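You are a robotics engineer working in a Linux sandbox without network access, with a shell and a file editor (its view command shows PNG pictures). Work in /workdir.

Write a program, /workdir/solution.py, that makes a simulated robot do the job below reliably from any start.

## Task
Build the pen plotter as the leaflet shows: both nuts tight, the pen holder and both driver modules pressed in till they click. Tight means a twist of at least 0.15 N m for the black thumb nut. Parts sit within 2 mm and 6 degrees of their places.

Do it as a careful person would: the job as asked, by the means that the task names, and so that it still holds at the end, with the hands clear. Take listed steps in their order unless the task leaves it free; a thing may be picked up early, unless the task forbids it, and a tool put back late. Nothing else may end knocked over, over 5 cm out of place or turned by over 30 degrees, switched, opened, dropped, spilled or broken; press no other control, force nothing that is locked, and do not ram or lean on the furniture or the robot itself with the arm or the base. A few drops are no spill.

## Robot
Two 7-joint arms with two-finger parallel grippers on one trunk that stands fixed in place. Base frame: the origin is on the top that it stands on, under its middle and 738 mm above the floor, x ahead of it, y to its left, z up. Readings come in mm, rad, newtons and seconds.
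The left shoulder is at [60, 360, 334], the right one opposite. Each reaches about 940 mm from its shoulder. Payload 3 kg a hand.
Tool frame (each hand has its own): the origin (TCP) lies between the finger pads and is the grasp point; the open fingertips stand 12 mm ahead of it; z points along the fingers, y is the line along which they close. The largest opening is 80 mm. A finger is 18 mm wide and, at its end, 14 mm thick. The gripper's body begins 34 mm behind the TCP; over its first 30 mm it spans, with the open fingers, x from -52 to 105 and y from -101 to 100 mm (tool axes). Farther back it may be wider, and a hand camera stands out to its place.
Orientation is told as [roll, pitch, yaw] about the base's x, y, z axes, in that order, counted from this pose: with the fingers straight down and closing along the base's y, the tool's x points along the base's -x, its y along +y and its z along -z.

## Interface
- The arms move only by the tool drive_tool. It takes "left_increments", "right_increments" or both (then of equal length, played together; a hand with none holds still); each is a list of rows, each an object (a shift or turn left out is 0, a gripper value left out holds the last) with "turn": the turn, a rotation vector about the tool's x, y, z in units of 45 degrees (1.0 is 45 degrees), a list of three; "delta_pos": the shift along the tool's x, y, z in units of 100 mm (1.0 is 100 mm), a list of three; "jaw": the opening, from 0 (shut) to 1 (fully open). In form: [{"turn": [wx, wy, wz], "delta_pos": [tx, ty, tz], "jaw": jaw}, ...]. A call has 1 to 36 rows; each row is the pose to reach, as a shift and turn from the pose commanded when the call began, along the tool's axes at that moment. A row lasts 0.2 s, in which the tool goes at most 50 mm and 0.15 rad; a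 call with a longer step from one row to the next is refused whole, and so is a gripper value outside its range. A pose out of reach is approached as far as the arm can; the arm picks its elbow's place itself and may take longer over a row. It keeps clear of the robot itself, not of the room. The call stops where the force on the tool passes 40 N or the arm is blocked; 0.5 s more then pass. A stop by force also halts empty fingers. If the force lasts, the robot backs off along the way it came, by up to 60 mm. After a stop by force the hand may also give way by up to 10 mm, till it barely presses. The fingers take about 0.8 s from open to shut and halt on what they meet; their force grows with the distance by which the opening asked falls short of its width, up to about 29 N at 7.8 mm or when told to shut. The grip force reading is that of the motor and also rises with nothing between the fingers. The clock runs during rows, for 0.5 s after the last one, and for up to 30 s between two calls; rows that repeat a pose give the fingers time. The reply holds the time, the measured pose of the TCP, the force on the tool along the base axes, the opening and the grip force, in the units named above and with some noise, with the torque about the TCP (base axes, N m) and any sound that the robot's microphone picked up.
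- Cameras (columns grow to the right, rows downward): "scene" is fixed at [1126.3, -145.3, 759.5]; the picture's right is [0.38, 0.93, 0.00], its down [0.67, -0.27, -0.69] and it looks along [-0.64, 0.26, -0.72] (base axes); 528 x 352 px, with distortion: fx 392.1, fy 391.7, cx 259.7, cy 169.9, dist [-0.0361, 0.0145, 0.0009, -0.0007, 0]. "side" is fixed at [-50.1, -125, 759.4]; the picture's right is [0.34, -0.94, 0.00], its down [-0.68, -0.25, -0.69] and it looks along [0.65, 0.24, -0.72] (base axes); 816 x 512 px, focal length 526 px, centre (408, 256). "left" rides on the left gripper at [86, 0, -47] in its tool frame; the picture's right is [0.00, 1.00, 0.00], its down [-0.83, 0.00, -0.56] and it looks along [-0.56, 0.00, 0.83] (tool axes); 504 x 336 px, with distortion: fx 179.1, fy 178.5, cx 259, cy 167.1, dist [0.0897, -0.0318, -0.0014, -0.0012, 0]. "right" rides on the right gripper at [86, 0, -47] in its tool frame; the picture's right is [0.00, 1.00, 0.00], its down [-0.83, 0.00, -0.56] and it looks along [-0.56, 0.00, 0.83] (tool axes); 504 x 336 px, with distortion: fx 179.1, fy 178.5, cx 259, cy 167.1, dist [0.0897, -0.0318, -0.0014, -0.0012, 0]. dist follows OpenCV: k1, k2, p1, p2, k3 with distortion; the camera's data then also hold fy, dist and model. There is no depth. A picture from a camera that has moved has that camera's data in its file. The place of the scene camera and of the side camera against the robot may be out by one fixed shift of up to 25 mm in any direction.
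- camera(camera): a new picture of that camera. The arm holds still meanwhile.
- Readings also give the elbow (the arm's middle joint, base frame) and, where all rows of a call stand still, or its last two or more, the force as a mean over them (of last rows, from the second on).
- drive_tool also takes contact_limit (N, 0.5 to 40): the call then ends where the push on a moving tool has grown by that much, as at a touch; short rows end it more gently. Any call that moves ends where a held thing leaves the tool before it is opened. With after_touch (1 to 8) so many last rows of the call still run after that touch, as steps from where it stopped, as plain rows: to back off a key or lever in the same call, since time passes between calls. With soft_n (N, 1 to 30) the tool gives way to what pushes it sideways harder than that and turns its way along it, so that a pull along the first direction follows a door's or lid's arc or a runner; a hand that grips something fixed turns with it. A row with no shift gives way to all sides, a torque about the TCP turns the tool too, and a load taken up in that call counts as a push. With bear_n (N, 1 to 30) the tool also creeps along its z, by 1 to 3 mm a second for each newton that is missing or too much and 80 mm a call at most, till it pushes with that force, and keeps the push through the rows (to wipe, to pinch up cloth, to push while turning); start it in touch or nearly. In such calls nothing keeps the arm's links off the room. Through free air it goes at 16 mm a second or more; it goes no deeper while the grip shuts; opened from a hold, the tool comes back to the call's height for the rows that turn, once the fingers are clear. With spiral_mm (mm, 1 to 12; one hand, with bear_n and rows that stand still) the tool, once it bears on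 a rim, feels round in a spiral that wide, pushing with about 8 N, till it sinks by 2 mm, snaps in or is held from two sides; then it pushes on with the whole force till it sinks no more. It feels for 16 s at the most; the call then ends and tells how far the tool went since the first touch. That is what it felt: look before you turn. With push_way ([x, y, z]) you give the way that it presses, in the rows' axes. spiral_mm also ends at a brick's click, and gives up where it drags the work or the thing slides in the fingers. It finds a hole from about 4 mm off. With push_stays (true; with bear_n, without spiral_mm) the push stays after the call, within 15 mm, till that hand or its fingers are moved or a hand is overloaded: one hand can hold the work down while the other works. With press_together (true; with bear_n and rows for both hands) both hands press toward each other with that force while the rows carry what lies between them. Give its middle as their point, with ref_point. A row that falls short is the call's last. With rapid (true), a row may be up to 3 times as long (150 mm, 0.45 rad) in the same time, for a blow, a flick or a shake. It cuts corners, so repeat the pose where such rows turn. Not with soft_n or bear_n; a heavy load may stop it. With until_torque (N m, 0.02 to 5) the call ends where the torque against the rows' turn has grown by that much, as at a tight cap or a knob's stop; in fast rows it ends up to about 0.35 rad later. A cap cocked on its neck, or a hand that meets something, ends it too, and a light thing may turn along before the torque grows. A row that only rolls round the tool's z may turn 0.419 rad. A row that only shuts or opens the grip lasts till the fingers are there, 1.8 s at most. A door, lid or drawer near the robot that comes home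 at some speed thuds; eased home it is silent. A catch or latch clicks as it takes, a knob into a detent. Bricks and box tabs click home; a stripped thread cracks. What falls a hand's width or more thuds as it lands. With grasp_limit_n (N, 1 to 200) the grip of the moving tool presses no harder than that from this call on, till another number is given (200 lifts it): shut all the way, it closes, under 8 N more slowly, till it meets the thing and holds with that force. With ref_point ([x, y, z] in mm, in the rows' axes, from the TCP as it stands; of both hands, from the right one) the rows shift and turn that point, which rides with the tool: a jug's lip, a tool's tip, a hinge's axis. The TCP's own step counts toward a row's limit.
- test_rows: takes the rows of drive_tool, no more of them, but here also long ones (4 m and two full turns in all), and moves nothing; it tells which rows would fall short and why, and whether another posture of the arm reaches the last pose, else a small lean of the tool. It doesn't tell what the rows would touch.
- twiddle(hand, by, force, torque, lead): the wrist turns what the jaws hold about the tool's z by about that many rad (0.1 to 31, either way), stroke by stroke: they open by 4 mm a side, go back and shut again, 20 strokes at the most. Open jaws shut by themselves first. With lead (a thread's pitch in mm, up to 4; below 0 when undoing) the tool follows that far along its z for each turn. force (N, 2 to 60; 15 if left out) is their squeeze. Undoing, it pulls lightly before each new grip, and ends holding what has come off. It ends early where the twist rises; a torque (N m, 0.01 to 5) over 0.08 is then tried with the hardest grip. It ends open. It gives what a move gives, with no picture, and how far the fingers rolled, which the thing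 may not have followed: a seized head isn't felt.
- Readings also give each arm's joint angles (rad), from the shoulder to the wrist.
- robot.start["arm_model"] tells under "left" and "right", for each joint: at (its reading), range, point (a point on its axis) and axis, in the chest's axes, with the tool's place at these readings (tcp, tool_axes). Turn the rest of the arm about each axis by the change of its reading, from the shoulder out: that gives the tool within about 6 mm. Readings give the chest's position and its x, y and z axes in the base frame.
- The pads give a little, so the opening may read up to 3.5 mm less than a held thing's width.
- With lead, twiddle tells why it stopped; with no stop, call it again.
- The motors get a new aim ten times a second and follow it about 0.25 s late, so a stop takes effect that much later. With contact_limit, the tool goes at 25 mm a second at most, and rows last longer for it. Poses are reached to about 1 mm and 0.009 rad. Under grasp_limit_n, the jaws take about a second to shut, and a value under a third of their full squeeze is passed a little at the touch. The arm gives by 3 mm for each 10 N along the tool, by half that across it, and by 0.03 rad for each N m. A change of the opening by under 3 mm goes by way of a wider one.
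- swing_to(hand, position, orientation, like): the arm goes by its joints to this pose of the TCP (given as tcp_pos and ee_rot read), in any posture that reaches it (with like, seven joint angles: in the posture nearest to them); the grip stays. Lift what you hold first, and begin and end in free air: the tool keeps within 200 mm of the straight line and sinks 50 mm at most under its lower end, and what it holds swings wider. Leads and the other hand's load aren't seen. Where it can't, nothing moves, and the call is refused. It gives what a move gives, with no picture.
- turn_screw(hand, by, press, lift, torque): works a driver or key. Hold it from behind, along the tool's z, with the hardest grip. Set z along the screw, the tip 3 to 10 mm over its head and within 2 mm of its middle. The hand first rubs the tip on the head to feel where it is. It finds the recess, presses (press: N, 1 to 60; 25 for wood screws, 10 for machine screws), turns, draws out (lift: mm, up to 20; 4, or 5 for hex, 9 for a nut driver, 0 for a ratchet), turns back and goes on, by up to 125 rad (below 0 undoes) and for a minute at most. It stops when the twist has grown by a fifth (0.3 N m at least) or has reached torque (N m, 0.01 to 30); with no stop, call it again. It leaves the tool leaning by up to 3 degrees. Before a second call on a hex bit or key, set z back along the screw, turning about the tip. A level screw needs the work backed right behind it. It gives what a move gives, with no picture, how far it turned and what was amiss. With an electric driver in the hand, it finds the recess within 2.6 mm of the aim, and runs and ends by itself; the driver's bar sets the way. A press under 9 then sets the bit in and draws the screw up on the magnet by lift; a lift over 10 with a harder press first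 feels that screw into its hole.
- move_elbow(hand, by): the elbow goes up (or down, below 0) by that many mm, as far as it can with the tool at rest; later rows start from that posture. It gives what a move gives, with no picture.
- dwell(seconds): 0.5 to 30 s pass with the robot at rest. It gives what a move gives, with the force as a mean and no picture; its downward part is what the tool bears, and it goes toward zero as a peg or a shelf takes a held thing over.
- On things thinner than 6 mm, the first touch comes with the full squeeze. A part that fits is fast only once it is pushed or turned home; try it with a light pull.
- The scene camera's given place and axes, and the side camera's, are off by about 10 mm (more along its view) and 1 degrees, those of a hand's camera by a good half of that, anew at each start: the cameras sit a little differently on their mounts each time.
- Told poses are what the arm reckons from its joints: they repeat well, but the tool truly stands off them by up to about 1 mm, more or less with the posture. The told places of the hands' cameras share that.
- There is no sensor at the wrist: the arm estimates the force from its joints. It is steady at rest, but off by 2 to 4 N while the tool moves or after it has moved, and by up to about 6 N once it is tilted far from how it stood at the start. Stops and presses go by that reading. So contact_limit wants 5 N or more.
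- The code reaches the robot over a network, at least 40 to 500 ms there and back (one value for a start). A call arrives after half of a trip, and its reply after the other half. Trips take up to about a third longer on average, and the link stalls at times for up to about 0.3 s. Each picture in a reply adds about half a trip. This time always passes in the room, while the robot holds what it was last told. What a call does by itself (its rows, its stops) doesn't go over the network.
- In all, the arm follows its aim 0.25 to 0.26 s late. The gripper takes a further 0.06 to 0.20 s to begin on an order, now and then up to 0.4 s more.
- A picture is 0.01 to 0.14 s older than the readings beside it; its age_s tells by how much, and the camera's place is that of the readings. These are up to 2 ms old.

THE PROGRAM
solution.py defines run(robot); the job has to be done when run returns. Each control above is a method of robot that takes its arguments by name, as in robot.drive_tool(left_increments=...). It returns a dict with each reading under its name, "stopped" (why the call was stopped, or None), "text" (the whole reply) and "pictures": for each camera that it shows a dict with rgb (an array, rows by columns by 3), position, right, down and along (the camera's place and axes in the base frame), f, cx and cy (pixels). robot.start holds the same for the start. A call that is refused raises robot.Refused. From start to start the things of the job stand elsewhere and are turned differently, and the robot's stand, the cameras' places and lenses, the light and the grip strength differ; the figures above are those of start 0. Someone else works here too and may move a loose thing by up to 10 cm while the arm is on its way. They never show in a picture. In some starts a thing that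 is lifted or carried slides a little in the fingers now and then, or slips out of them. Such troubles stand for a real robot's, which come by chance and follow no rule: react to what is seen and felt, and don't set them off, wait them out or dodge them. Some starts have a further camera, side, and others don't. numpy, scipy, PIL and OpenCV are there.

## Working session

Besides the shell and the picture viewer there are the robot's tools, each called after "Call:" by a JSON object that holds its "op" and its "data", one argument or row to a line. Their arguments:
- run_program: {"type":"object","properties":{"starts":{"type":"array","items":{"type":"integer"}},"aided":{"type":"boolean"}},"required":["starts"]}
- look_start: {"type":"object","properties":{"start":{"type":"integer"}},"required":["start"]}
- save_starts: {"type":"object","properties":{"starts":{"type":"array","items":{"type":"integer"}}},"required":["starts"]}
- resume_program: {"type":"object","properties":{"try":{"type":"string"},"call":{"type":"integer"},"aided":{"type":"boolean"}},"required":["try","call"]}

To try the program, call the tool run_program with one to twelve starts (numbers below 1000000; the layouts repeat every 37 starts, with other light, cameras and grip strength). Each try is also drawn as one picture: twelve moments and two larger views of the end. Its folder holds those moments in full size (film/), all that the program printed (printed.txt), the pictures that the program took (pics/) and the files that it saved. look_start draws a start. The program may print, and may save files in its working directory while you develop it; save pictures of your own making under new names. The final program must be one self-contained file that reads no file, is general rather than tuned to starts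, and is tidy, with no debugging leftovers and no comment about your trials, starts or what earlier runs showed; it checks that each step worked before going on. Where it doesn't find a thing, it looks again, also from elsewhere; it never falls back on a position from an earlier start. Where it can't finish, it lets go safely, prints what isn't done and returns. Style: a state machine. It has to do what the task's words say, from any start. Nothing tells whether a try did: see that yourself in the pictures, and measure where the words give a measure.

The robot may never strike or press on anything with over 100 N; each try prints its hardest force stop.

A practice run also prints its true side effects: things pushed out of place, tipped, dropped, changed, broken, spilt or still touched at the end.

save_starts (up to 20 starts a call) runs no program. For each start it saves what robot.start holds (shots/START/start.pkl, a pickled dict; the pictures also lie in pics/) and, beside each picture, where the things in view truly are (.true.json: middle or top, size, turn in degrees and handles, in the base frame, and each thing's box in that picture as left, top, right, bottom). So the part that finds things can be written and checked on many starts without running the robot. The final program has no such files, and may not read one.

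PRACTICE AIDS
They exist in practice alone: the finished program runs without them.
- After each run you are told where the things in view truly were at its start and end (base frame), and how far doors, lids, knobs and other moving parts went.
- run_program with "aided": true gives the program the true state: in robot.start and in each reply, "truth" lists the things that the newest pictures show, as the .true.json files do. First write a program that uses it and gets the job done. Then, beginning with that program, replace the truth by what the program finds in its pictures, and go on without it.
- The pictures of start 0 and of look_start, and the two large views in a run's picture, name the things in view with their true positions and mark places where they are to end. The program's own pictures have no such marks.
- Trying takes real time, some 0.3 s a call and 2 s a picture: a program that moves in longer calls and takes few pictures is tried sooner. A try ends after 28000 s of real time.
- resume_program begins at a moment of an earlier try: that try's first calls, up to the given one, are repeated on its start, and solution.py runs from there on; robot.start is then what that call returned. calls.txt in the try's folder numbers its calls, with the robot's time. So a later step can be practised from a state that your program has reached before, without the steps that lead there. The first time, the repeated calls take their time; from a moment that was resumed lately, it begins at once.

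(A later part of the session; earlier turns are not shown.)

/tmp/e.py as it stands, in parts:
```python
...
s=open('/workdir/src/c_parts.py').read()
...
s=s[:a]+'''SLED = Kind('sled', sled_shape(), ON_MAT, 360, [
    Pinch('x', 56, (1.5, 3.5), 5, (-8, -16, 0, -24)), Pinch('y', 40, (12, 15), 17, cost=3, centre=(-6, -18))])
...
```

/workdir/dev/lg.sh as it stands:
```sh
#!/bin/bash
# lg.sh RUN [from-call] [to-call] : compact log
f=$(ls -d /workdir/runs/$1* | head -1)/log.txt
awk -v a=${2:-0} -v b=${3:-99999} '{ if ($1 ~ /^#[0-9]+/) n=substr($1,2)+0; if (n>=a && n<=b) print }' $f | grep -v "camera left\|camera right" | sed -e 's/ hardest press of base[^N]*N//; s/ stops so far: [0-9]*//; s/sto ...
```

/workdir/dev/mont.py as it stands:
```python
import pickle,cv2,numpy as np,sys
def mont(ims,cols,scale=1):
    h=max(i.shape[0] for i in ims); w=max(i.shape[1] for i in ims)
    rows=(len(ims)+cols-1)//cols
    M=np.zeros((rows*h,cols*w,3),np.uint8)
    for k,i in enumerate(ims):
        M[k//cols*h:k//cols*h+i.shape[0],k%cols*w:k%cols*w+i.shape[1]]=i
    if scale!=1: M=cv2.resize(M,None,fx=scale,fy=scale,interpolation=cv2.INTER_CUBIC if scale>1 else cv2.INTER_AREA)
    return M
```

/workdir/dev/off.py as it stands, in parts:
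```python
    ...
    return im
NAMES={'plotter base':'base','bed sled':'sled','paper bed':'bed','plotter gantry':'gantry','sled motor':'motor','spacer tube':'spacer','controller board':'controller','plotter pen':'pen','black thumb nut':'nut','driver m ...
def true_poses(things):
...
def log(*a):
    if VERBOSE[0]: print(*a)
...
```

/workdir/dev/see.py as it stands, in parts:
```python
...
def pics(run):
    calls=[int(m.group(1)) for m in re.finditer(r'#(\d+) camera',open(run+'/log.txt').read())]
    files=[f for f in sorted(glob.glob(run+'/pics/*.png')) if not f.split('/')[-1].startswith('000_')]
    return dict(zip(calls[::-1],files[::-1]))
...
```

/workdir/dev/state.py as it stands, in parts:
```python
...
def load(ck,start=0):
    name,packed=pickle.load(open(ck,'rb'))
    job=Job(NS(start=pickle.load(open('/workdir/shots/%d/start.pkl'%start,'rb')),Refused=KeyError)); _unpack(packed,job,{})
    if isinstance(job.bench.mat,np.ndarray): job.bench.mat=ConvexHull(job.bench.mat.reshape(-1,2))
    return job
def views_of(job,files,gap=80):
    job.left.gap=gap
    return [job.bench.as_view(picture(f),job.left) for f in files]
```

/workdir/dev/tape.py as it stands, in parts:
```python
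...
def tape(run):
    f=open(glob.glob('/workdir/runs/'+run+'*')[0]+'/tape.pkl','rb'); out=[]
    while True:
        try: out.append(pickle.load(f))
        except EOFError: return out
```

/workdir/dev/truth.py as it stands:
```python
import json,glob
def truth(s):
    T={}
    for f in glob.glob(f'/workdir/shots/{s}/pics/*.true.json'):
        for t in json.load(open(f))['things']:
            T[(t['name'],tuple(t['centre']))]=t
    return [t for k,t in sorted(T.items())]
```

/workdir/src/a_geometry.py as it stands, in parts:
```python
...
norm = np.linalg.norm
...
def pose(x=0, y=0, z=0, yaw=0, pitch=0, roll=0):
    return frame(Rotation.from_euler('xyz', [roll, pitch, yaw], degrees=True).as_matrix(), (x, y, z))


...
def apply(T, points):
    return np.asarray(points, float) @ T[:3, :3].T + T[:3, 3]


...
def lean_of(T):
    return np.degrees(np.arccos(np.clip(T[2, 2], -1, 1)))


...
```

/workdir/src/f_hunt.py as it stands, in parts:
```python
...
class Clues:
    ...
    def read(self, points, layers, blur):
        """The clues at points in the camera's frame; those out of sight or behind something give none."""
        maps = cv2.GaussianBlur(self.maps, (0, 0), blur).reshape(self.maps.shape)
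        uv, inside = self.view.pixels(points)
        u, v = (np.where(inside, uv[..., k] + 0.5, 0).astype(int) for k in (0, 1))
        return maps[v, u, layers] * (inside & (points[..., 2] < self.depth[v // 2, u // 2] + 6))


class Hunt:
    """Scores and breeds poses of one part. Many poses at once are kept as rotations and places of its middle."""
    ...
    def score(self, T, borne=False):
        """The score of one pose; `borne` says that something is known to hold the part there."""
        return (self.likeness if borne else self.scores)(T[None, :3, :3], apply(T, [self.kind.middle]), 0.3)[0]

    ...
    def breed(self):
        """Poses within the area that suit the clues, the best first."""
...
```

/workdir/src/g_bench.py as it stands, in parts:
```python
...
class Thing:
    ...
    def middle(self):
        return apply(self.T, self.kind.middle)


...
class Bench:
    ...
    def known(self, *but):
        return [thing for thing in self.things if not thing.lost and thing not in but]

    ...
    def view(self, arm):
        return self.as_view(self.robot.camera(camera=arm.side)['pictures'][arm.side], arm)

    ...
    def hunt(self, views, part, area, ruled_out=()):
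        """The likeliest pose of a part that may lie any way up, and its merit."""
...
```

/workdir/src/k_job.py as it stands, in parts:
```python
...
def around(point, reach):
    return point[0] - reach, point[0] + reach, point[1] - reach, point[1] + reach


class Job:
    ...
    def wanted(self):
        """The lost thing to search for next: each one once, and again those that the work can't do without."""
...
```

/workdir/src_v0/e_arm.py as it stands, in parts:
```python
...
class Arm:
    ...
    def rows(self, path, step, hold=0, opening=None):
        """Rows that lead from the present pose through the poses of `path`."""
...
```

```bash
cd /workdir; dev/lg.sh 021_start11 238 276 | grep -v "cand " | cut -c1-260
```

```text
 #238 t=539 left=3 cl=15 [245.4 129.6 74.4] [-0.1 19. -30.] F [0.3 -0.1 -1.1] gap 19.4
 TRUE spacer tube [243.0, 131.0, 46.0] -25.0 1 [14.0, 78.0]
== carry left spacer
INJECT left spacer 3 16
 #240 t=542 left=16 [326.4 165.7 100.3] [0.1 19.1 -24.4] F [-0.6 -0.4 -0.3] gap 0.0
 TRUE spacer tube [271.0, 144.0, 34.0] -23.0 0 [2.0, 66.0]
TROUBLE the spacer has left the fingers
== recover left spacer
== back_off left spacer
 #241 t=543 left=1 [326.3 165.7 100.3] [0.1 19.1 -24.4] F [-0.9 -0.4 -0.2] gap 30.0
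 #242 t=545 left=5 [326.7 165.4 130.7] [0.1 19.1 -24.4] F [-0.8 0.9 -0.4] gap 30.0
== choose None
== search None
 #243 t=548 left=7 [381.6 166.7 232.3] [-0.2 15.1 -0.2] F [-1. -0.5 0.2] gap 79.8
 elbow 23 [0.78 -0.26 -0.29 2.58 0.07 1.03 0.46]
 #245 t=554 left=26 [381.2 166.8 232.7] [0. 1.3 -82.1] F [-0.2 -0.3 -1.1] gap 79.8
 #246 t=555 move_elbow hand=left by=200 [381.2 166.8 232.7] [0. 1.3 -82.1] F [0.4 0. -1.3] gap 79.8 left hand out of reach, approached as far as the arm can: row 1
 #247 t=557 left=7 [382. 166.9 232.6] [-0.1 -1.9 -102.7] F [0.8 0.7 -2.] gap 79.8
 #248 t=558 move_elbow hand=left by=200 [381.9 166.8 232.7] [-0.1 -1.9 -102.7] F [-0.7 1.2 -0.1] gap 79.8 left hand out of reach, approached as far as the arm can: row 1
 #249 t=563 left=24 [381.1 166.2 232.6] [0.4 -14.8 180.] F [-0.7 1.7 0.6] gap 79.8
 elbow 47 [1.02 -0.29 -0.53 2.59 -0.01 1.02 -2.61]
 #251 t=564 move_elbow hand=left by=200 [381.1 166.3 232.7] [0.4 -14.8 -180.] F [-0.4 1.7 1.1] gap 79.8 left hand out of reach, approached as far as the arm can: row 1
 #252 t=568 left=17 [353.2 117.5 232.3] [0.2 -15.2 120.1] F [0.5 1.1 -0.2] gap 79.8
 elbow 33 [1.18 -0.24 -0.45 2.55 -0.2 1.08 -3.32]
 hunt spacer 0.54 15 0.52 0.0 [266.98 385.47 20.39] [0.14 0.92 -0.37]
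 hunt spacer 0.61 -29 0.46 0.0 [261.93 382.21 39.76] [0.53 0.19 -0.83]
 hunt spacer 0.64 -37 0.44 0.0 [258.93 395.12 23.99] [-0.29 -0.89 0.36]
 #254 t=584 left=36 [484.2 230.7 326.3] [-0.4 -7. -112.3] F [-0.5 0.6 -0.9] gap 79.8
 #255 t=590 left=31 [600.6 329.5 400.6] [0.3 0. -0.1] F [-1. 0.5 0.6] gap 79.8
 elbow 6 [0.4 -0.06 -0.33 1.96 -0.03 1.24 0.07]
 #256 t=591 move_elbow hand=right by=200 [449.9 -480. 330.] [0. 0. 0.] F [-0.5 -0.4 0.] gap 80.2 right hand out of reach, approached as far as the arm can: row 1
 #257 t=597 right=24 [455.9 0.2 179.] [0.2 10.1 -0.1] F [-0.2 -1.7 0.8] gap 80.2
 elbow 16 [0.46 0.24 0.25 2.16 0.07 0.88 0.66]
 #259 t=603 right=26 [479.7 30.9 172.4] [0.2 15. 89.9] F [-0.5 -0.4 -0.7] gap 80.2
 elbow 34 [0.45 0.4 0.37 1.96 -0.37 1.04 -0.53]
 #261 t=608 right=23 [484.6 32.9 158.7] [0.1 9.9 170.2] F [-0.6 -1.8 0.1] gap 80.2
 elbow 47 [0.24 0.35 0.53 2.16 -0.55 0.63 -1.8]
calibrated 0.8821405121470781 [0.24 3.27 2.5 -0. 0.01 0.]
 #263 t=611 move_elbow hand=right by=200 [484.5 33.2 158.9] [0.1 9.9 170.1] F [0. -2.1 0.2] gap 80.2 right hand out of reach, approached as far as the arm can: row 1
 #264 t=617 right=22 [258. 365.6 167.7] [-0.2 14.8 179.2] F [-1.3 -1.6 -0.7] gap 80.2 right hand out of reach, approached as far as the arm can: row 19 (row 19: the arm would meet the other arm; short by 29.0 mm and 0.017 rad)
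TROUBLE the right hand did not arrive
== recover None
== back_off None
== choose None
plan 15 left spacer left spacer w 20 [4.22 0. 61.26] turns 330 357 from [245. 210. 63.] h-30 p34 r-0 to [470. 226. 79.] h-15 p34 r-0 lean 0 -> 0
== approach left spacer
 #265 t=622 move_elbow hand=right by=200 [258.2 365.5 167.8] [-0.3 14.8 179.2] F [-1.1 -1.9 -0.5] gap 80.2 right hand out of reach, approached as far as the arm can: row 1
 #266 t=623 right=4 [258.2 365.5 167.8] [-0.3 14.8 179.2] F [-1.3 -1.7 -0.3] gap 80.2 stopped in row 1 (left hand): the arm was blocked (arm near the other arm); the commanded pose is now the measured one
 #267 t=624 right=1 [258.3 365.5 167.8] [-0.3 14.8 179.2] F [-1.1 -1.8 -0.4] gap 80.2
TROUBLE the right arm met something: stopped in row 1 (left hand): the arm was blocked (arm near the other arm); the commanded pose is now the measured one
== recover left spacer
== back_off left spacer
== choose None
plan 22 left spacer left spacer w 20 [5.65 0. 61.27] turns 345 357 from [247. 210. 63.] h-15 p42 r-0 to [471. 226. 79.] h-15 p42 r-0 lean 0 -> 0
== approach left spacer
 #268 t=632 move_elbow hand=right by=200 [258.3 365.5 167.8] [-0.3 14.8 179.2] F [-0.6 -2.3 -1.] gap 80.2 right hand out of reach, approached as far as the arm can: row 1
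 #269 t=632 right=4 [258.3 365.5 167.8] [-0.3 14.8 179.2] F [-0.7 -2.2 -0.8] gap 80.2 stopped in row 1 (left hand): the arm was blocked (arm near the other arm); the commanded pose is now the measured one
 #270 t=633 right=1 [258.3 365.5 167.8] [-0.3 14.8 179.2] F [-0.7 -1.9 -0.8] gap 80.2
TROUBLE the right arm met something: stopped in row 1 (left hand): the arm was blocked (arm near the other arm); the commanded pose is now the measured one
== recover left spacer
== back_off left spacer
== choose None
plan 25 right spacer stopover w 20 [0. 0. 58.] turns 345 357 from [241. 212. 60.] h-15 p0 r-0 to [320. 180. 60.] h-15 p0 r0 lean 0 -> 0
== approach stopover
 #271 t=641 move_elbow hand=right by=200 [258.3 365.5 167.8] [-0.3 14.8 179.2] F [-1.4 -2.5 -1.3] gap 80.2 right hand out of reach, approached as far as the arm can: row 1
 #272 t=642 right=4 [258.3 365.5 167.6] [-0.2 14.8 179.2] F [0.3 -2.5 -0.2] gap 80.2 stopped in row 1 (left hand): the arm was blocked (arm near the other arm); the commanded pose is now the measured one
 #273 t=642 right=1 [258.3 365.5 167.8] [-0.3 14.8 179.2] F [0.8 -2.4 0.] gap 80.2
TROUBLE the right arm met something: stopped in row 1 (left hand): the arm was blocked (arm near the other arm); the commanded pose is now the measured one
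== recover stopover
== back_off stopover
== choose None
plan 33 right spacer stopover w 20 [0.5 0. 59.07] turns 345 357 from [242. 212. 61.] h-15 p7 r-0 to [320. 180. 61.] h-15 p7 r0 lean 0 -> 0
== approach stopover
 #274 t=652 move_elbow hand=right by=200 [258.2 365.5 167.8] [-0.3 14.8 179.2] F [-0.5 -1.6 -1.1] gap 80.2 right hand out of reach, approached as far as the arm can: row 1
 #275 t=653 right=4 [257.4 359.5 175.3] [-0.5 14.8 171.6] F [0.4 -2. -0.2] gap 80.2
 #276 t=654 move_elbow hand=right by=200 [257.5 359.6 175.3] [-0.5 14.8 171.6] F [0. -1.9 -0.3] gap 80.2 right hand out of reach, approached as far as the arm can: row 1
```

```bash
cd /workdir; dev/lg.sh 021_start11 276 346 | grep -v "cand \|TRUE\|  load\|plotter\|^ hunt" | grep "right\|elbow\|TROUBLE\|==" | cut -c1-250 | tail -52; cat dev/z.py | head -30; cat dev/see.py | head
```

```text
== approach left spacer
 #302 t=696 right=20 [376.3 -106.4 292.6] [0.3 3.9 -8.7] F [-0.4 -1. 0.] gap 30.0
 #303 t=697 move_elbow hand=right by=200 [376.2 -106.1 292.5] [0.2 3.9 -8.7] F [-0.2 -0.9 -0.1] gap 30.0 right hand out of reach, approached as far as the arm can: row 1
 #304 t=698 right=4 [390.1 -171.8 292.4] [0.1 3.4 -7.] F [-1. -1.2 -0.3] gap 30.0
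 #305 t=700 move_elbow hand=right by=200 [390. -171.6 292.3] [0.1 3.4 -7.] F [-0.4 -1.2 -0.6] gap 30.0 right hand out of reach, approached as far as the arm can: row 1
 #306 t=701 right=4 [402.6 -238.5 292.9] [-0.2 2.4 -5.6] F [-0.3 -0.2 -0.2] gap 30.0
 #307 t=702 move_elbow hand=right by=200 [402.6 -238.2 292.9] [-0.3 2.4 -5.6] F [-0.5 0.3 -0.2] gap 30.0 right hand out of reach, approached as far as the arm can: row 1
 #308 t=703 right=4 [416.2 -304.1 292.5] [0. 1.8 -4.] F [-1.5 -1.6 -0.1] gap 30.0
 #309 t=704 move_elbow hand=right by=200 [416.1 -303.9 292.4] [-0.1 1.8 -4.] F [-1.1 -1.2 0.3] gap 30.0 right hand out of reach, approached as far as the arm can: row 1
 #310 t=705 right=4 [429.4 -370.4 298.3] [0.2 1.1 -2.4] F [-0.4 -1.1 -0.7] gap 30.0
 #311 t=706 move_elbow hand=right by=200 [429.3 -370.2 298.2] [0.2 1.1 -2.4] F [-0.4 -1.4 -1.8] gap 30.0 right hand out of reach, approached as far as the arm can: row 1
 #312 t=708 right=6 [449.9 -479.8 330.1] [-0.2 0. 0.2] F [-0.6 -2.4 0.2] gap 30.0
 elbow 66 [0.16 -0.47 -0.43 2.51 -0.22 1.07 -0.12]
 elbow 2 [0.63 -0.14 -0.05 2.85 0.09 0.65 0.24]
== grasp left spacer
== lift left spacer
== carry left spacer
 elbow -1 [0.47 0.02 -0.16 2.46 0.01 0.89 0.04]
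== align left spacer
== insert left spacer
== release left spacer
== choose left spacer
== search None
 elbow 22 [0.33 -0.19 -0.37 2.35 -0.08 1.5 0.01]
 elbow 20 [0.45 -0.26 -0.24 2.57 -0.21 1.34 -0.18]
 elbow 19 [0.46 -0.26 -0.23 2.5 -0.2 1.41 -0.19]
 elbow 7 [0.4 -0.07 -0.33 1.97 -0.02 1.24 0.07]
 #339 t=758 move_elbow hand=right by=200 [449.9 -479.7 330.1] [-0.1 0. 0.1] F [-0.2 -2.3 -0.4] gap 30.0 right hand out of reach, approached as far as the arm can: row 1
 #340 t=767 right=36 [245.6 310. 139.2] [-0.2 -12.7 25.4] F [0.3 -1.4 -0.1] gap 80.2
 #341 t=768 right=8 [231.4 363.8 128.4] [-0.2 -13.5 27.4] F [-1.5 -2. -0.8] gap 80.2 right hand out of reach, approached as far as the arm can: row 3 (row 3: the arm would meet the other arm; short by 15.0 mm and 0.017 rad)
TROUBLE the right hand did not arrive
== recover None
== back_off None
== choose None
== search None
 #342 t=770 move_elbow hand=right by=200 [231.6 363.7 128.5] [-0.1 -13.6 27.3] F [-1.5 -2.1 -1.5] gap 80.2 right hand out of reach, approached as far as the arm can: row 1
 #343 t=771 right=36 [231.8 363.5 171.4] [-0.1 -13.6 27.3] F [-1.5 -1.9 -1.8] gap 80.2 right hand out of reach, approached as far as the arm can: row 2 (row 2: the arm would meet the other arm; short by 23.0 mm and 0.0 rad)
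TROUBLE the right hand did not arrive
== recover None
== back_off None
== choose None
== choose None
== give_up None
== finish None
 #344 t=772 move_elbow hand=right by=200 [231.8 363.5 171.] [-0.1 -13.6 27.3] F [-0.8 -2. -1.9] gap 80.2 right hand out of reach, approached as far as the arm can: row 1
 #345 t=773 right=4 [231.8 363.5 171.1] [-0.1 -13.6 27.3] F [-1.1 -1.8 -1.9] gap 80.2 right hand out of reach, approached as far as the arm can: row 1 (row 1: the arm would meet the other arm; short by 31.0 mm and 0.0 rad)
TROUBLE the right hand did not arrive
== recover None
== back_off None
== choose None
== finish None
 #346 t=774 move_elbow hand=right by=200 [231.7 363.5 171.1] [-0.1 -13.6 27.3] F [-1. -1.7 -1.4] gap 80.2 right hand out of reach, approached as far as the arm can: row 1
# z.py RUN x,y,z half calls... : zoomed crops round a 3D point
from off import *
from see import pics
run=glob.glob('/workdir/runs/'+sys.argv[1]+'*')[0]; P=pics(run); pt=np.array(list(map(float,sys.argv[2].split(',')))); h=int(sys.argv[3]); ims=[]
for n in sys.argv[4:]:
    v=View(picture(P[int(n)])); u,w=np.clip(v.project(pt[None])[0][0],0,(503,335)).astype(int)
    im=np.pad((255*(v.rgb/255)**0.7).astype(np.uint8)[:,:,::-1],((h,h),(h,h),(0,0)))[w:w+2*h,u:u+2*h][::-1,::-1]
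    im=cv2.resize(im,(380,380),interpolation=cv2.INTER_CUBIC); cv2.putText(im,n,(4,16),0,0.6,(0,255,255),2); ims.append(im)
cv2.imwrite('/workdir/v/see.png',mont(ims,min(4,len(ims))))
# see.py RUN out.png [crop x0,y0,x1,y1 in rotated 1x pixels] calls...   (f123 = overlay, 123 = raw)
import sys,glob,re,cv2,numpy as np; sys.path.insert(0,'/workdir/dev')
from mont import mont
def pics(run):
    calls=[int(m.group(1)) for m in re.finditer(r'#(\d+) camera',open(run+'/log.txt').read())]
    files=[f for f in sorted(glob.glob(run+'/pics/*.png')) if not f.split('/')[-1].startswith('000_')]
    return dict(zip(calls[::-1],files[::-1]))
if __name__=='__main__':
    run=glob.glob('/workdir/runs/'+sys.argv[1]+'*')[0]; a=sys.argv[2:]; box=(0,0,504,336); sc=2
    if ',' in a[0]: box=list(map(int,a[0].split(','))); a=a[1:]; sc=3 if box[2]-box[0]<260 else 2
```

```bash
cd /workdir/dev; export OMP_NUM_THREADS=1 OPENBLAS_NUM_THREADS=1; python3 z.py 021_start11 271,144,34 160 244 250 253; cat state.py tape.py h5.py | head -90; grep "TRUE" ../runs/021_start11/log.txt | awk '{print $2,$3,$4}' | sort | uniq -c | sort -k2 | awk '{print $2,$3}' | uniq | tr '\n' ';'
```

```text
from tape import *
import types as _types
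H=open('/workdir/dev/hooks.py').read(); exec(H[H.index('def _unpack'):H.index('def checkpoint')])
def keep_picture(*a): pass
def checkpoint(*a): pass
def load(ck,start=0):
    name,packed=pickle.load(open(ck,'rb'))
    job=Job(NS(start=pickle.load(open('/workdir/shots/%d/start.pkl'%start,'rb')),Refused=KeyError)); _unpack(packed,job,{})
    if isinstance(job.bench.mat,np.ndarray): job.bench.mat=ConvexHull(job.bench.mat.reshape(-1,2))
    return job
def views_of(job,files,gap=80):
    job.left.gap=gap
    return [job.bench.as_view(picture(f),job.left) for f in files]
from off import *
from types import SimpleNamespace as NS
def tape(run):
    f=open(glob.glob('/workdir/runs/'+run+'*')[0]+'/tape.pkl','rb'); out=[]
    while True:
        try: out.append(pickle.load(f))
        except EOFError: return out
from off import *
CASES=[c for f in sorted(glob.glob('/tmp/tried_*.pkl')) for c in pickle.load(open(f,'rb'))]
K={k.name:k for k in SUPPLY}
def right(c,t):
    k=K[c['kind']]; T=t['T']; P=apply(T,k.cloud); tr=c['true']; lean=lean_of(T)
    if k.name=='spacer': lean=min(lean,180-lean); tl=min(tr['tilt'],180-tr['tilt'])
    else: tl=tr['tilt']
    return norm(apply(T,k.middle)-tr['centre'])<3.2 and abs(lean-tl)<(3.5 if tl<1 else 6)
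def judge(f,verbose=False):
    ok=0; bad=[]
    for c in CASES:
        tr=c['tried']; bs=max(max(t['score'] for t in tr),0.2); most=max([t['edges'] for t in tr]+[40])
        b=max(tr,key=lambda t:f(t,bs,most))
        if right(c,b): ok+=1
        elif any(right(c,t) for t in tr):
            bad.append(c['name'])
            if verbose:
                g=max((t for t in tr if right(c,t)),key=lambda t:f(t,bs,most))
                print(c['name'],c['true']['tilt'],*['| %s s%.2f e%d q%.2f prop%.1f lean%.0f d%.1f'%(t['how'][:4],t['score'],t['edges'],t['q'],t['prop'],lean_of(t['T']),norm(apply(t['T'],K[c['kind']].middle)-c['true']['centre'])) for t in (b,g)])
    return ok,len(bad)
print(len(CASES),'no right hypothesis:',[(c['name'],c['true']['tilt']) for c in CASES if not any(right(c,t) for t in c['tried'])])
print('old',judge(lambda t,bs,m:t['score']+0.1*(t['how']!='leaning')+t['edges']/m))
for wq,we,pr,pp in itertools.product((0.5,1,2),(0.3,0.5,1),(0.1,0.2),(0.2,)):
    print(wq,we,pr,pp,judge(lambda t,bs,m:t['score']/bs+wq*t['q']+we*t['edges']/m-(t['how']=='leaning')*(pr+pp*(t['prop']>3))),end='; ')
print()
judge(lambda t,bs,m:t['score']/bs+t['q']+0.5*t['edges']/m-(t['how']=='leaning')*(0.1+0.2*(t['prop']>3)),True)
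for pr in (0.1,0.15,0.2,0.3): print(pr,judge(lambda t,bs,m:t['score']/bs+t['q']+0.5*t['edges']/m-(t['how']=='leaning')*pr,True))
for c in CASES:
    if c['kind']=='motor' and not any(right(c,t) for t in c['tried']):
        tr=c['tried']; bs=max(max(t['score'] for t in tr),0.2); m=max([t['edges'] for t in tr]+[40]); t=max(tr,key=lambda t:t['score']/bs+t['q']+0.5*t['edges']/m-(t['how']=='leaning')*.2)
        print(c['name'],c['true'],t['how'],t['score'],t['q'],apply(t['T'],MOTOR.middle),lean_of(t['T']))
bed sled;controller board;driver module;paper bed;pen holder;plotter parts;plotter pen;sled motor;spacer tube;
```

View /workdir/v/see.png

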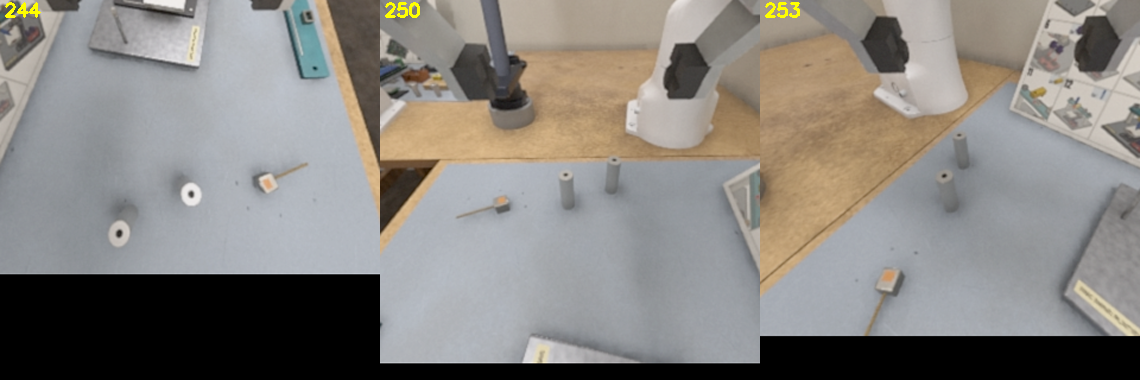

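```bash
cd /workdir; dev/lg.sh 021_start3 68 132 | grep -v "cand \|elbow\|move_elbow" | grep "TRUE sled motor\|hunt\|load\|==\|^ #7[0-7]" | cut -c1-200; dev/lg.sh 021_start3 148 156 | cut -c1-200 | grep -v "TRUE [^s]"
```

```text
 TRUE sled motor [488.0, 127.0, 27.0] -120.0 90 [18.0, 36.0]
== lift landing
 #70 t=182 left=3 cl=15 [486.9 153. 54.3] [-0.3 -0.1 -6.] F [-0.2 1.4 -1.6] gap 16.8
 TRUE sled motor [488.0, 127.0, 39.0] -115.0 90 [29.0, 48.0]
== carry landing
 #71 t=190 left=36 [303.5 182.4 62.] [0.1 54.9 59.9] F [0.1 3. -0.6] gap 16.8
 TRUE sled motor [320.0, 160.0, 51.0] 59.0 35 [38.0, 63.0]
 #72 t=191 left=2 [303.9 183. 41.4] [0.1 54.8 59.9] F [-0.5 4. -0.4] gap 16.8
 TRUE sled motor [320.0, 160.0, 30.0] 59.0 35 [17.0, 43.0]
== align landing
 load [0.91 0.86 0.76 0.6] [0.19 0.05 -3.03 0. 0. 0.] middle [319.67 159.95 32.46]
 #74 t=193 left=4 cl=8 [304.2 183.1 27.1] [0.2 54.9 59.9] F [0.7 3.7 -0.8] gap 16.8
 TRUE sled motor [321.0, 160.0, 16.0] 59.0 35 [3.0, 28.0]
== insert landing
 #75 t=194 left=6 cl=8 [304.5 183.3 25.5] [0.1 54.8 59.9] F [0.1 3.2 1.4] gap 16.8 TOUCH 4
 TRUE sled motor [321.0, 160.0, 14.0] 59.0 35 [1.0, 27.0]
== release landing
 #76 t=195 left=1 [304.1 182.2 25.3] [0. 55.3 59.7] F [0.3 3.3 0.9] gap 26.8
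 TRUE sled motor [319.0, 157.0, 11.0] 43.0 0 [2.0, 20.0]
 #77 t=197 left=8 [332.9 232.3 65.4] [0. 55.3 59.7] F [-1.6 2.1 0.2] gap 26.8
== choose landing
== search None
 hunt motor 0.18 33 0.58 0.0 [454.4 191.91 25.54] [0.39 0.71 -0.59]
 hunt motor 0.22 4 0.51 0.0 [457.65 180.62 27.66] [-0.51 0.69 -0.51]
 hunt motor 0.18 7 0.51 0.0 [447.1 196.09 36.55] [0.09 0.43 -0.9]
 hunt motor 0.17 -50 0.32 0.0 [462.28 215.77 9.09] [-0.98 0.17 -0.1]
 hunt motor 0.35 -330 0.03 0.0 [386.06 261.57 8.02] [-0.06 0.13 -0.99]
 hunt motor 0.33 -345 0.02 0.2 [379.55 263.82 10.44] [0. -0. -1.]
 hunted motor 0.32 [462.28 215.77 9.09] lean 96 yaw -110
 hunt motor 0.27 -7 0.49 0.0 [445.73 101.01 20.05] [0.43 0.37 -0.83]
 hunt motor 0.27 -28 0.44 0.0 [435.64 168.97 39.11] [-0.06 0.99 -0.11]
 hunt motor 0.16 -15 0.47 0.0 [444.99 98.76 21.58] [0.25 0.39 -0.89]
 hunt motor 0.25 -105 0.23 0.0 [419.53 103.08 8.03] [-0.98 0.08 -0.21]
 hunt motor 0.16 -110 0.20 0.0 [426.41 111.97 6.82] [0.48 0.16 -0.86]
 hunt motor 0.17 -114 0.21 0.0 [418.8 101.28 9.71] [0.67 0.21 -0.71]
 hunted motor 0.23 [419.53 103.08 8.03] lean 102 yaw -174
 hunt motor 0.61 597 0.89 0.2 [318.7 157.66 10.71] [0. 0.01 1.]
 hunt motor 0.61 591 0.88 0.2 [318.7 157.66 10.71] [0. 0.01 1.]
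 hunt motor 0.61 585 0.88 0.2 [318.71 157.66 10.72] [0. 0.01 1.]
 TRUE sled motor [265.0, 162.0, 11.0] 41.0 0 [2.0, 20.0]
 TRUE sled motor [254.0, 163.0, 11.0] 42.0 0 [2.0, 20.0]
 TRUE sled motor [228.0, 165.0, 11.0] 42.0 0 [2.0, 20.0]
 hunt motor 0.23 -168 0.32 0.0 [318.43 61.05 10.23] [0.68 0.25 -0.69]
 hunt motor 0.19 -155 0.27 0.0 [341.75 87.54 23.13] [0.52 0.57 -0.63]
 hunt motor 0.17 -162 0.30 0.0 [336.52 104.43 35.99] [0.47 -0.87 -0.15]
 hunted motor 0.32 [318.43 61.05 10.23] lean 134 yaw -174
 hunt motor 0.17 97 0.75 0.0 [580.3 52.17 8.87] [0.09 0.03 -1.]
 hunt motor 0.18 51 0.62 0.0 [610.54 71.74 7.78] [-0.99 0.09 -0.06]
 hunt motor 0.08 94 0.69 0.0 [606.73 73.79 11.67] [-0.4 0.11 -0.91]
 hunt motor 0.24 -22 0.43 0.2 [608.91 68.09 10.34] [0. -0. -1.]
 hunt motor 0.18 1 0.50 0.0 [580.62 52.34 8.82] [0.99 0.04 -0.12]
 hunt motor 0.19 -7 0.47 0.0 [583.76 68.64 8.45] [0.98 0.07 -0.2]
 hunted motor 0.43 [608.91 68.09 10.34] lean 180 yaw 167
== choose None
== approach sled motor
 load [0.62 0.58 0.56 0.6] [0.11 0.01 -0.21 0. 0. 0.] middle [545.59 160.37 45.85]
 plotter 0.93 [-0.42 -0.02 0.01] slack [0. 0. -0.11]
 #149 t=472 left=1 cl=8 [550.2 187.7 56.7] [0.1 18.9 78.1] F [0. 2.2 -0.6] gap 17.0
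 TRUE sled motor [545.0, 160.0, 44.0] -12.0 1 [35.0, 53.0]
== insert sled motor
 #150 t=475 left=10 cl=8 [551. 187.8 47.7] [0. 19. 78.] F [-1.6 1.6 4.8] gap 17.0
 TRUE sled motor [546.0, 160.0, 35.0] -12.0 1 [26.0, 44.0]
 left -0.5 [0.72 -0.29]
== release sled motor
 #151 t=476 left=1 [551. 188. 47.8] [0.1 18.9 78.2] F [0.1 1.9 0.2] gap 28.0
 TRUE sled motor [546.0, 160.0, 35.0] -12.0 0 [26.0, 44.0]
 #152 t=478 left=4 [550.2 188.5 75.6] [0.1 18.9 78.2] F [0.6 2.2 -1.3] gap 28.0
 #153 t=479 left=2 [550.8 187. 77.8] [-0.4 19. 77.4] F [-0.3 2.9 -0.3] gap 28.0
 plotter 0.85 [0.48 -0.16 0.01] slack [-0. 0. -0.09]
 seated sled motor 0.67 1.00 [0.92 2.58 0.58]
== choose sled motor
== search None
 #155 t=481 move_elbow hand=left by=200 [551.2 187.7 77.6] [-0.4 18.9 77.4] F [-0.6 2.1 0.3] gap 28.0 left hand out of reach, approached as far as the arm can: row 1
 #156 t=487 left=27 [545.3 161.4 240.6] [-0.5 0.3 0.4] F [0.8 0.9 -1.1] gap 80.0
 elbow -0 [0.39 0.05 -0.01 2.26 0.01 0.83 0.38]
```

```bash
cd /workdir/dev; export OMP_NUM_THREADS=1 OPENBLAS_NUM_THREADS=1; grep "camera" ../runs/021_start3/log.txt | awk '{print $1}' | tr '\n' ' ' | cut -c1-420; echo; dev=1; ./lg.sh 021_start3 77 90 | grep "left=" | cut -c1-100; ls ../runs/021_start3/ck | grep search; c=$(grep "camera" ../runs/021_start3/log.txt | awk '{n=substr($1,2)+0; if (n>77 && n<90) print n}' | head -3); python3 z.py 021_start3 319,157,11 160 $c
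```

```text
#4 #6 #8 #10 #13 #16 #18 #20 #22 #26 #29 #31 #36 #38 #40 #44 #51 #53 #55 #57 #59 #61 #63 #65 #69 #73 #80 #86 #89 #91 #93 #95 #98 #100 #102 #105 #108 #110 #112 #114 #117 #119 #122 #124 #126 #128 #130 #132 #137 #139 #143 #146 #148 #154 #157 #159 #161 #163 #165 #167 #169 #171 #175 #178 #180 #185 #187 #189 #193 #197 #199 #204 #206 #208 #212 #215 #217 #224 #227 #229 #233 #236 #238 #245 #247 #249 #253 #256 #258 #264 #266 #

 #77 t=197 left=8 [332.9 232.3 65.4] [0. 55.3 59.7] F [-1.6 2.1 0.2] gap 26.8
 #79 t=206 left=28 [376.4 160.4 232.5] [-0.1 14.8 0.3] F [-0.1 1.2 0.5] gap 79.5
 #81 t=213 left=30 [376.2 159.9 232.3] [0.4 -0.8 -95.5] F [0.7 0.8 -0.6] gap 79.5
 #83 t=216 left=7 [377.1 160.4 232.5] [-0.1 -4.5 -116.1] F [-0.4 1.5 0.4] gap 79.5
 #85 t=222 left=20 [377.6 160.1 232.2] [0.1 -15.3 179.9] F [0.7 1.5 -0.9] gap 79.5
 #88 t=227 left=17 [348.7 111.1 232.6] [-0.3 -15. 120.3] F [0. 0.9 0.2] gap 79.5
 #90 t=241 left=22 [454.8 192.4 111.1] [0.1 0. 179.9] F [0.4 0.7 -1.2] gap 79.5
049_search.pkl
077_search.pkl
154_search.pkl
316_search.pkl
383_search.pkl
419_search.pkl
516_search.pkl
568_search.pkl
```

View /workdir/v/see.png

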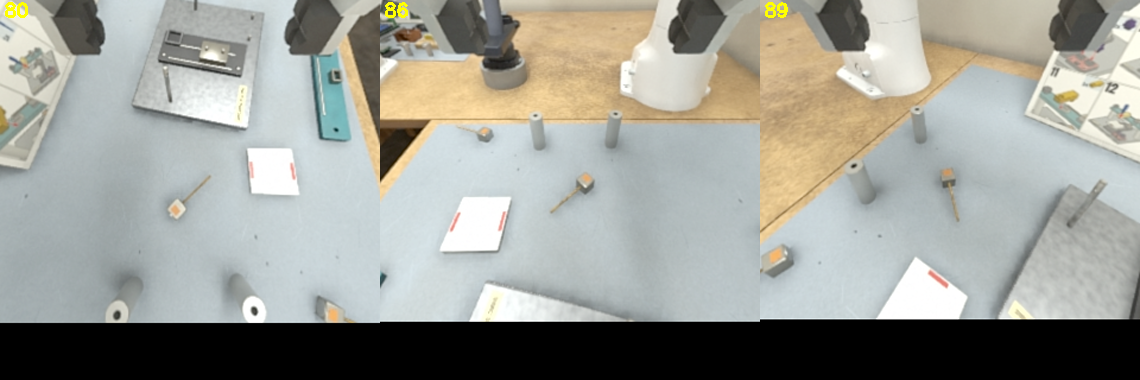

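```bash
cd /workdir/dev; cat off.py | head -40; cat > far.py <<'E'
# far.py [RUN...] : far hunts of the recorded searches
from state import *
from see import pics
import re,time
NAMES={'motor':'sled motor','spacer':'spacer tube','nut':'black thumb nut','module':'driver module','holder':'pen holder','pen':'plotter pen','bed':'paper bed','sled':'bed sled','controller':'controller board','gantry':'plotter gantry'}
def cases(runs):
    for run in runs:
        d=glob.glob('/workdir/runs/'+run+'*')[0]; P=pics(d); tp=tape(run)
        lines=open(d+'/log.txt').read().split('\n')
        for ck in sorted(glob.glob(d+'/ck/*_search.pkl')):
            n=int(os.path.basename(ck)[:3]); job=load(ck); thing=job.wanted()
            calls=sorted(c for c in P if c>n)[:3]
            if not thing.kind.pinches or len(calls)<3 or not thing.upset: continue
            cams=[t for t in tp if t[0]=='camera']; truth=[t for c in calls for t in cams[sorted(P).index(c)][2].get('truth',[]) if t['name']==NAMES[thing.kind.name]]
            truth=[t for t in truth if all(norm(o.middle-t['centre'])>8 for o in job.bench.known() if o.kind is thing.kind)]
            if not truth or any('right' in P[c].split('/')[-1] for c in calls): continue
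            yield '%s@%d'%(run,n),job,thing,[P[c] for c in calls],truth[-1]
if __name__=='__main__':
    for name,job,thing,files,truth in cases(sys.argv[1:]):
        views=views_of(job,files); t0=time.time()
        T,q=job.bench.hunt(views,thing,around(np.r_[thing.middle[:2],20],200))
        m=apply(T,thing.kind.middle); print(name,thing.kind.name,truth['centre'],truth['tilt'],'| off %.0f q%.2f lean%.0f %.1fs'%(norm(m-truth['centre']),q,lean_of(T),time.time()-t0),'MISS' if norm(m-truth['centre'])>20 else '',flush=True)
E
export OMP_NUM_THREADS=1 OPENBLAS_NUM_THREADS=1; (python3 far.py 021_start2 021_start11 019_start5 > /tmp/a.txt 2>&1 &  python3 far.py 021_start3 019_start1 > /tmp/b.txt 2>&1; wait); grep -hv "^  " /tmp/a.txt /tmp/b.txt
```

```text
import sys,pickle,glob,os,json,time; sys.path.insert(0,'/workdir/dev')
SRC=''.join(open(f).read() for f in sorted(glob.glob('/workdir/src/*.py')))
exec(compile(SRC,'SRC','exec'))
from mont import mont
from truth import truth
np.set_printoptions(precision=2,suppress=True,linewidth=170)
def picture(f):
    p=json.load(open(f[:-4]+'.json')); p['rgb']=cv2.imread(f)[:,:,::-1]; return p
def mkview(f,mount,gap=80,slack=(0.4,0.06)):
    v=View(picture(f)); v.name=f
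    v.tool=v.told@inv(CAMERA); v.slack=Unknown(np.eye(4),spread(*slack))
    v.links=[v.tool,v.slack,CAMERA,mount]; v.blockers=[(hand_shape(gap),[v.tool,v.slack])]
    return v
def draw(v,sights,sc=3,box=None):
    im=cv2.resize((255*(v.rgb/255)**0.7).astype(np.uint8)[:,:,::-1],None,fx=sc,fy=sc,interpolation=cv2.INTER_CUBIC)
    for s in sights:
        if s.view is not v or not len(s.points): continue
        uv=v.pixels(apply(s.to_camera(),s.points))[0]; m=s.misfit()
        for (x,y),mm,st in zip(uv,m,s.strength):
            col=(0,255,0) if abs(mm)<0.8 and st>LEAST_EDGE else (0,0,255)
            cv2.circle(im,(int(((x+.5)*sc-.5)*16),int(((y+.5)*sc-.5)*16)),12,col,-1,cv2.LINE_AA,4)
    if box is not None: im=im[max(0,box[1])*sc:box[3]*sc,max(0,box[0])*sc:box[2]*sc]
    return np.ascontiguousarray(im[::-1,::-1])
def ortho(v,T,x0,x1,y0,y1,z,res):
    xs,ys=np.meshgrid(np.arange(x0,x1,res),np.arange(y1,y0,-res))
    uv,ins=v.project(apply(T,np.stack([xs,ys,0*xs+z],-1)))
    im=(255*(np.clip(v.sample(v.rgb,uv),0,255)/255)**0.7).astype(np.uint8)[:,:,::-1]*ins[...,None].astype(np.uint8)
    return np.ascontiguousarray(im)
def grid(im,x0,x1,y0,y1,res,step=10):
    for x in range(int(np.ceil(x0/step)*step),int(x1),step):
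        u=int(round((x-x0)/res)); cv2.line(im,(u,0),(u,6),(0,255,255)); cv2.putText(im,str(x),(u-8,18),0,0.35,(0,255,255))
        for y in range(int(np.ceil(y0/step)*step),int(y1),step): cv2.circle(im,(u,int(round((y1-y)/res))),1,(0,255,255),-1)
    for y in range(int(np.ceil(y0/step)*step),int(y1),step):
        w=int(round((y1-y)/res)); cv2.putText(im,str(y),(2,w+3),0,0.35,(0,255,255))
    return im
NAMES={'plotter base':'base','bed sled':'sled','paper bed':'bed','plotter gantry':'gantry','sled motor':'motor','spacer tube':'spacer','controller board':'controller','plotter pen':'pen','black thumb nut':'nut','driver module':'module','pen holder':'holder','pen plotter leaflet':'leaflet'}
def true_poses(things):
    out=[]
    for t in things:
        k=NAMES.get(t['name'])
021_start2@70 bed [461.0, 109.0, 23.0] 0 | off 1 q0.97 lean0 13.4s 
021_start2@173 spacer [391.0, 145.0, 12.0] 90 | off 1 q0.80 lean90 7.5s 
021_start2@208 spacer [360.0, 114.0, 34.0] 180 | off 1 q0.97 lean0 6.4s 
021_start2@380 holder [697.0, 204.0, 13.0] 90 | off 1 q0.92 lean90 7.7s 
021_start2@414 holder [494.0, 39.0, 14.0] 180 | off 1 q0.94 lean180 6.7s 
021_start2@444 holder [383.0, 59.0, 32.0] 90 | off 0 q0.90 lean90 5.0s 
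021_start2@474 holder [379.0, 41.0, 10.0] 11 | off 0 q0.95 lean12 4.6s 
021_start11@50 motor [415.0, 34.0, 11.0] 0 | off 2 q0.89 lean2 7.5s 
021_start11@95 bed [536.0, 163.0, 45.0] 0 | off 1 q0.98 lean1 9.1s 
021_start11@122 controller [597.0, 122.0, 31.0] 14 | off 6 q0.77 lean180 9.5s 
021_start11@151 controller [680.0, 0.0, 10.0] 0 | off 1 q0.91 lean0 6.5s 
021_start11@242 spacer [271.0, 144.0, 34.0] 0 | off 242 q0.52 lean68 5.2s MISS
021_start11@331 spacer [271.0, 144.0, 34.0] 0 | off 315 q0.58 lean65 5.1s MISS
019_start5@61 sled [544.0, 217.0, 38.0] 10 | off 1 q0.92 lean10 11.4s 
019_start5@89 sled [679.0, 84.0, 24.0] 18 | off 1 q0.84 lean14 11.8s 
019_start5@115 sled [668.0, 88.0, 20.0] 10 | off 1 q0.88 lean10 11.8s 
019_start5@145 sled [681.0, 100.0, 16.0] 0 | off 1 q0.88 lean1 11.7s 
019_start5@195 motor [281.0, 38.0, 11.0] 0 | off 2 q0.91 lean0 6.5s 
019_start5@301 module [711.0, 165.0, 22.0] 0 | off 3 q0.93 lean0 4.8s 
019_start5@331 module [664.0, 37.0, 10.0] 90 | off 1 q0.91 lean90 5.0s 
019_start5@362 module [660.0, 44.0, 10.0] 93 | off 1 q0.88 lean90 5.3s 
019_start5@391 module [663.0, 42.0, 10.0] 93 | off 1 q0.90 lean90 4.8s 
019_start5@423 module [665.0, 43.0, 10.0] 93 | off 1 q0.92 lean90 5.1s 
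019_start5@455 module [664.0, 42.0, 10.0] 93 | off 1 q0.91 lean90 5.7s 
019_start5@485 module [665.0, 43.0, 10.0] 93 | off 1 q0.87 lean90 4.8s 
019_start5@518 module [664.0, 44.0, 10.0] 90 | off 1 q0.92 lean90 4.7s 
019_start5@548 module [664.0, 42.0, 10.0] 90 | off 1 q0.89 lean90 4.8s 
019_start5@580 module [665.0, 43.0, 10.0] 93 | off 1 q0.90 lean90 5.2s 
019_start5@610 module [664.0, 42.0, 10.0] 90 | off 1 q0.88 lean90 5.6s 
019_start5@641 module [688.0, 55.0, 10.0] 93 | off 1 q0.94 lean90 5.7s 
019_start5@674 module [683.0, 42.0, 10.0] 93 | off 1 q0.82 lean90 6.3s 
019_start5@708 module [664.0, 41.0, 10.0] 93 | off 1 q0.88 lean90 5.2s 
019_start5@740 module [679.0, 38.0, 13.0] 0 | off 1 q0.98 lean0 5.2s 
019_start5@840 gantry [540.0, 40.0, 12.0] 0 | off 1 q0.92 lean0 11.9s 
019_start5@878 gantry [601.0, 40.0, 12.0] 0 | off 1 q0.90 lean0 13.8s 
021_start3@49 motor [487.0, 127.0, 27.0] 90 | off 2 q0.86 lean90 9.0s 
021_start3@77 motor [319.0, 157.0, 11.0] 0 | off 141 q0.58 lean126 7.0s MISS
021_start3@154 motor [546.0, 160.0, 35.0] 0 | off 3 q0.74 lean1 8.8s 
021_start3@316 nut [698.0, 37.0, 10.0] 0 | off 1 q0.98 lean0 6.1s 
021_start3@383 nut [398.0, 11.0, 10.0] 0 | off 2 q0.99 lean0 5.7s 
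021_start3@419 motor [228.0, 165.0, 11.0] 0 | off 219 q0.38 lean128 8.5s MISS
021_start3@516 holder [768.0, 183.0, 20.0] 0 | off 1 q0.90 lean1 6.1s 
021_start3@568 pen [604.0, 105.0, 25.0] 86 | off 2 q0.95 lean87 13.2s 
019_start1@113 bed [340.0, 39.0, 7.0] 0 | off 1 q0.99 lean1 6.2s 
019_start1@149 bed [340.0, 39.0, 7.0] 0 | off 1 q0.98 lean0 5.4s 
019_start1@188 bed [340.0, 40.0, 7.0] 0 | off 1 q0.99 lean1 4.9s 
019_start1@225 bed [341.0, 40.0, 7.0] 0 | off 1 q0.98 lean1 4.6s 
019_start1@268 bed [340.0, 40.0, 7.0] 0 | off 1 q0.96 lean1 4.8s 
019_start1@365 module [566.0, 114.0, 38.0] 0 | off 3 q0.87 lean0 11.0s 
019_start1@394 module [709.0, 14.0, 22.0] 1 | off 29 q0.85 lean8 5.4s MISS
019_start1@413 module [709.0, 14.0, 22.0] 1 | off 30 q0.76 lean0 5.7s MISS
019_start1@445 module [655.0, 14.0, 22.0] 0 | off 6 q0.82 lean52 6.8s 
019_start1@468 module [653.0, 11.0, 22.0] 0 | off 4 q0.75 lean23 6.5s 
019_start1@485 module [653.0, 11.0, 22.0] 0 | off 3 q0.75 lean31 6.7s 
019_start1@508 module [653.0, 11.0, 22.0] 0 | off 4 q0.83 lean31 6.5s 
019_start1@533 module [653.0, 10.0, 22.0] 0 | off 29 q0.72 lean0 6.4s MISS
019_start1@557 module [653.0, 10.0, 22.0] 0 | off 5 q0.82 lean36 6.4s 
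019_start1@578 module [653.0, 10.0, 22.0] 0 | off 28 q0.80 lean68 6.6s MISS
019_start1@598 module [653.0, 10.0, 22.0] 0 | off 4 q0.80 lean18 6.5s 
019_start1@617 module [653.0, 10.0, 22.0] 0 | off 4 q0.81 lean48 7.0s 
019_start1@639 module [653.0, 11.0, 22.0] 0 | off 31 q0.72 lean54 7.0s MISS
019_start1@657 module [653.0, 11.0, 22.0] 0 | off 29 q0.94 lean2 6.5s MISS
019_start1@681 module [652.0, 11.0, 22.0] 2 | off 10 q0.76 lean68 6.8s 
019_start1@702 module [651.0, 10.0, 21.0] 1 | off 29 q0.84 lean19 7.9s MISS
019_start1@725 module [653.0, 11.0, 21.0] 0 | off 2 q0.77 lean23 8.0s 
019_start1@758 module [652.0, 11.0, 21.0] 0 | off 3 q0.70 lean68 8.2s 
```

```bash
cd /workdir/dev; cat > cl.py <<'E'
from far import *
want=sys.argv[1:]; rows=[]
for name,job,thing,files,truth in cases(sorted({w.split('@')[0] for w in want})):
    if name not in want: continue
    views=views_of(job,files); b=job.bench
    h=Hunt(views,thing.kind,b.known(thing),b.mat,around(np.r_[thing.middle[:2],20],200))
    T=pose(*truth['centre'],truth['yaw'])@pose(*-thing.kind.middle)
    print(name,'true score',h.score(T),'bred',[(round(h.score(B),2),apply(B,thing.kind.middle).round().tolist()) for B in h.breed()[:3]], 'mat x',b.mat.min_bound,b.mat.max_bound)
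    for c in h.clues:
        m=c.maps.max(2); im=c.view.rgb[:,:,::-1]*0.6; im[...,2]+=100*m.clip(0); rows.append(np.ascontiguousarray(im.clip(0,255).astype(np.uint8)[::-1,::-1]))
cv2.imwrite('/workdir/v/see.png',mont(rows,3))
E
export OMP_NUM_THREADS=1 OPENBLAS_NUM_THREADS=1; python3 cl.py 021_start3@77 021_start11@242
```

```text
021_start11@242 true score 0.5047998198290226 bred [(np.float64(0.88), [262.0, 390.0, 39.0]), (np.float64(0.84), [259.0, 396.0, 37.0]), (np.float64(0.83), [259.0, 386.0, 39.0])] mat x [172. -78.] [884. 510.]
021_start3@77 true score 0.5620773755222696 bred [(np.float64(0.33), [445.0, 110.0, 18.0]), (np.float64(0.32), [448.0, 100.0, 11.0]), (np.float64(0.31), [446.0, 96.0, 26.0])] mat x [172. -74.] [884. 510.]
```

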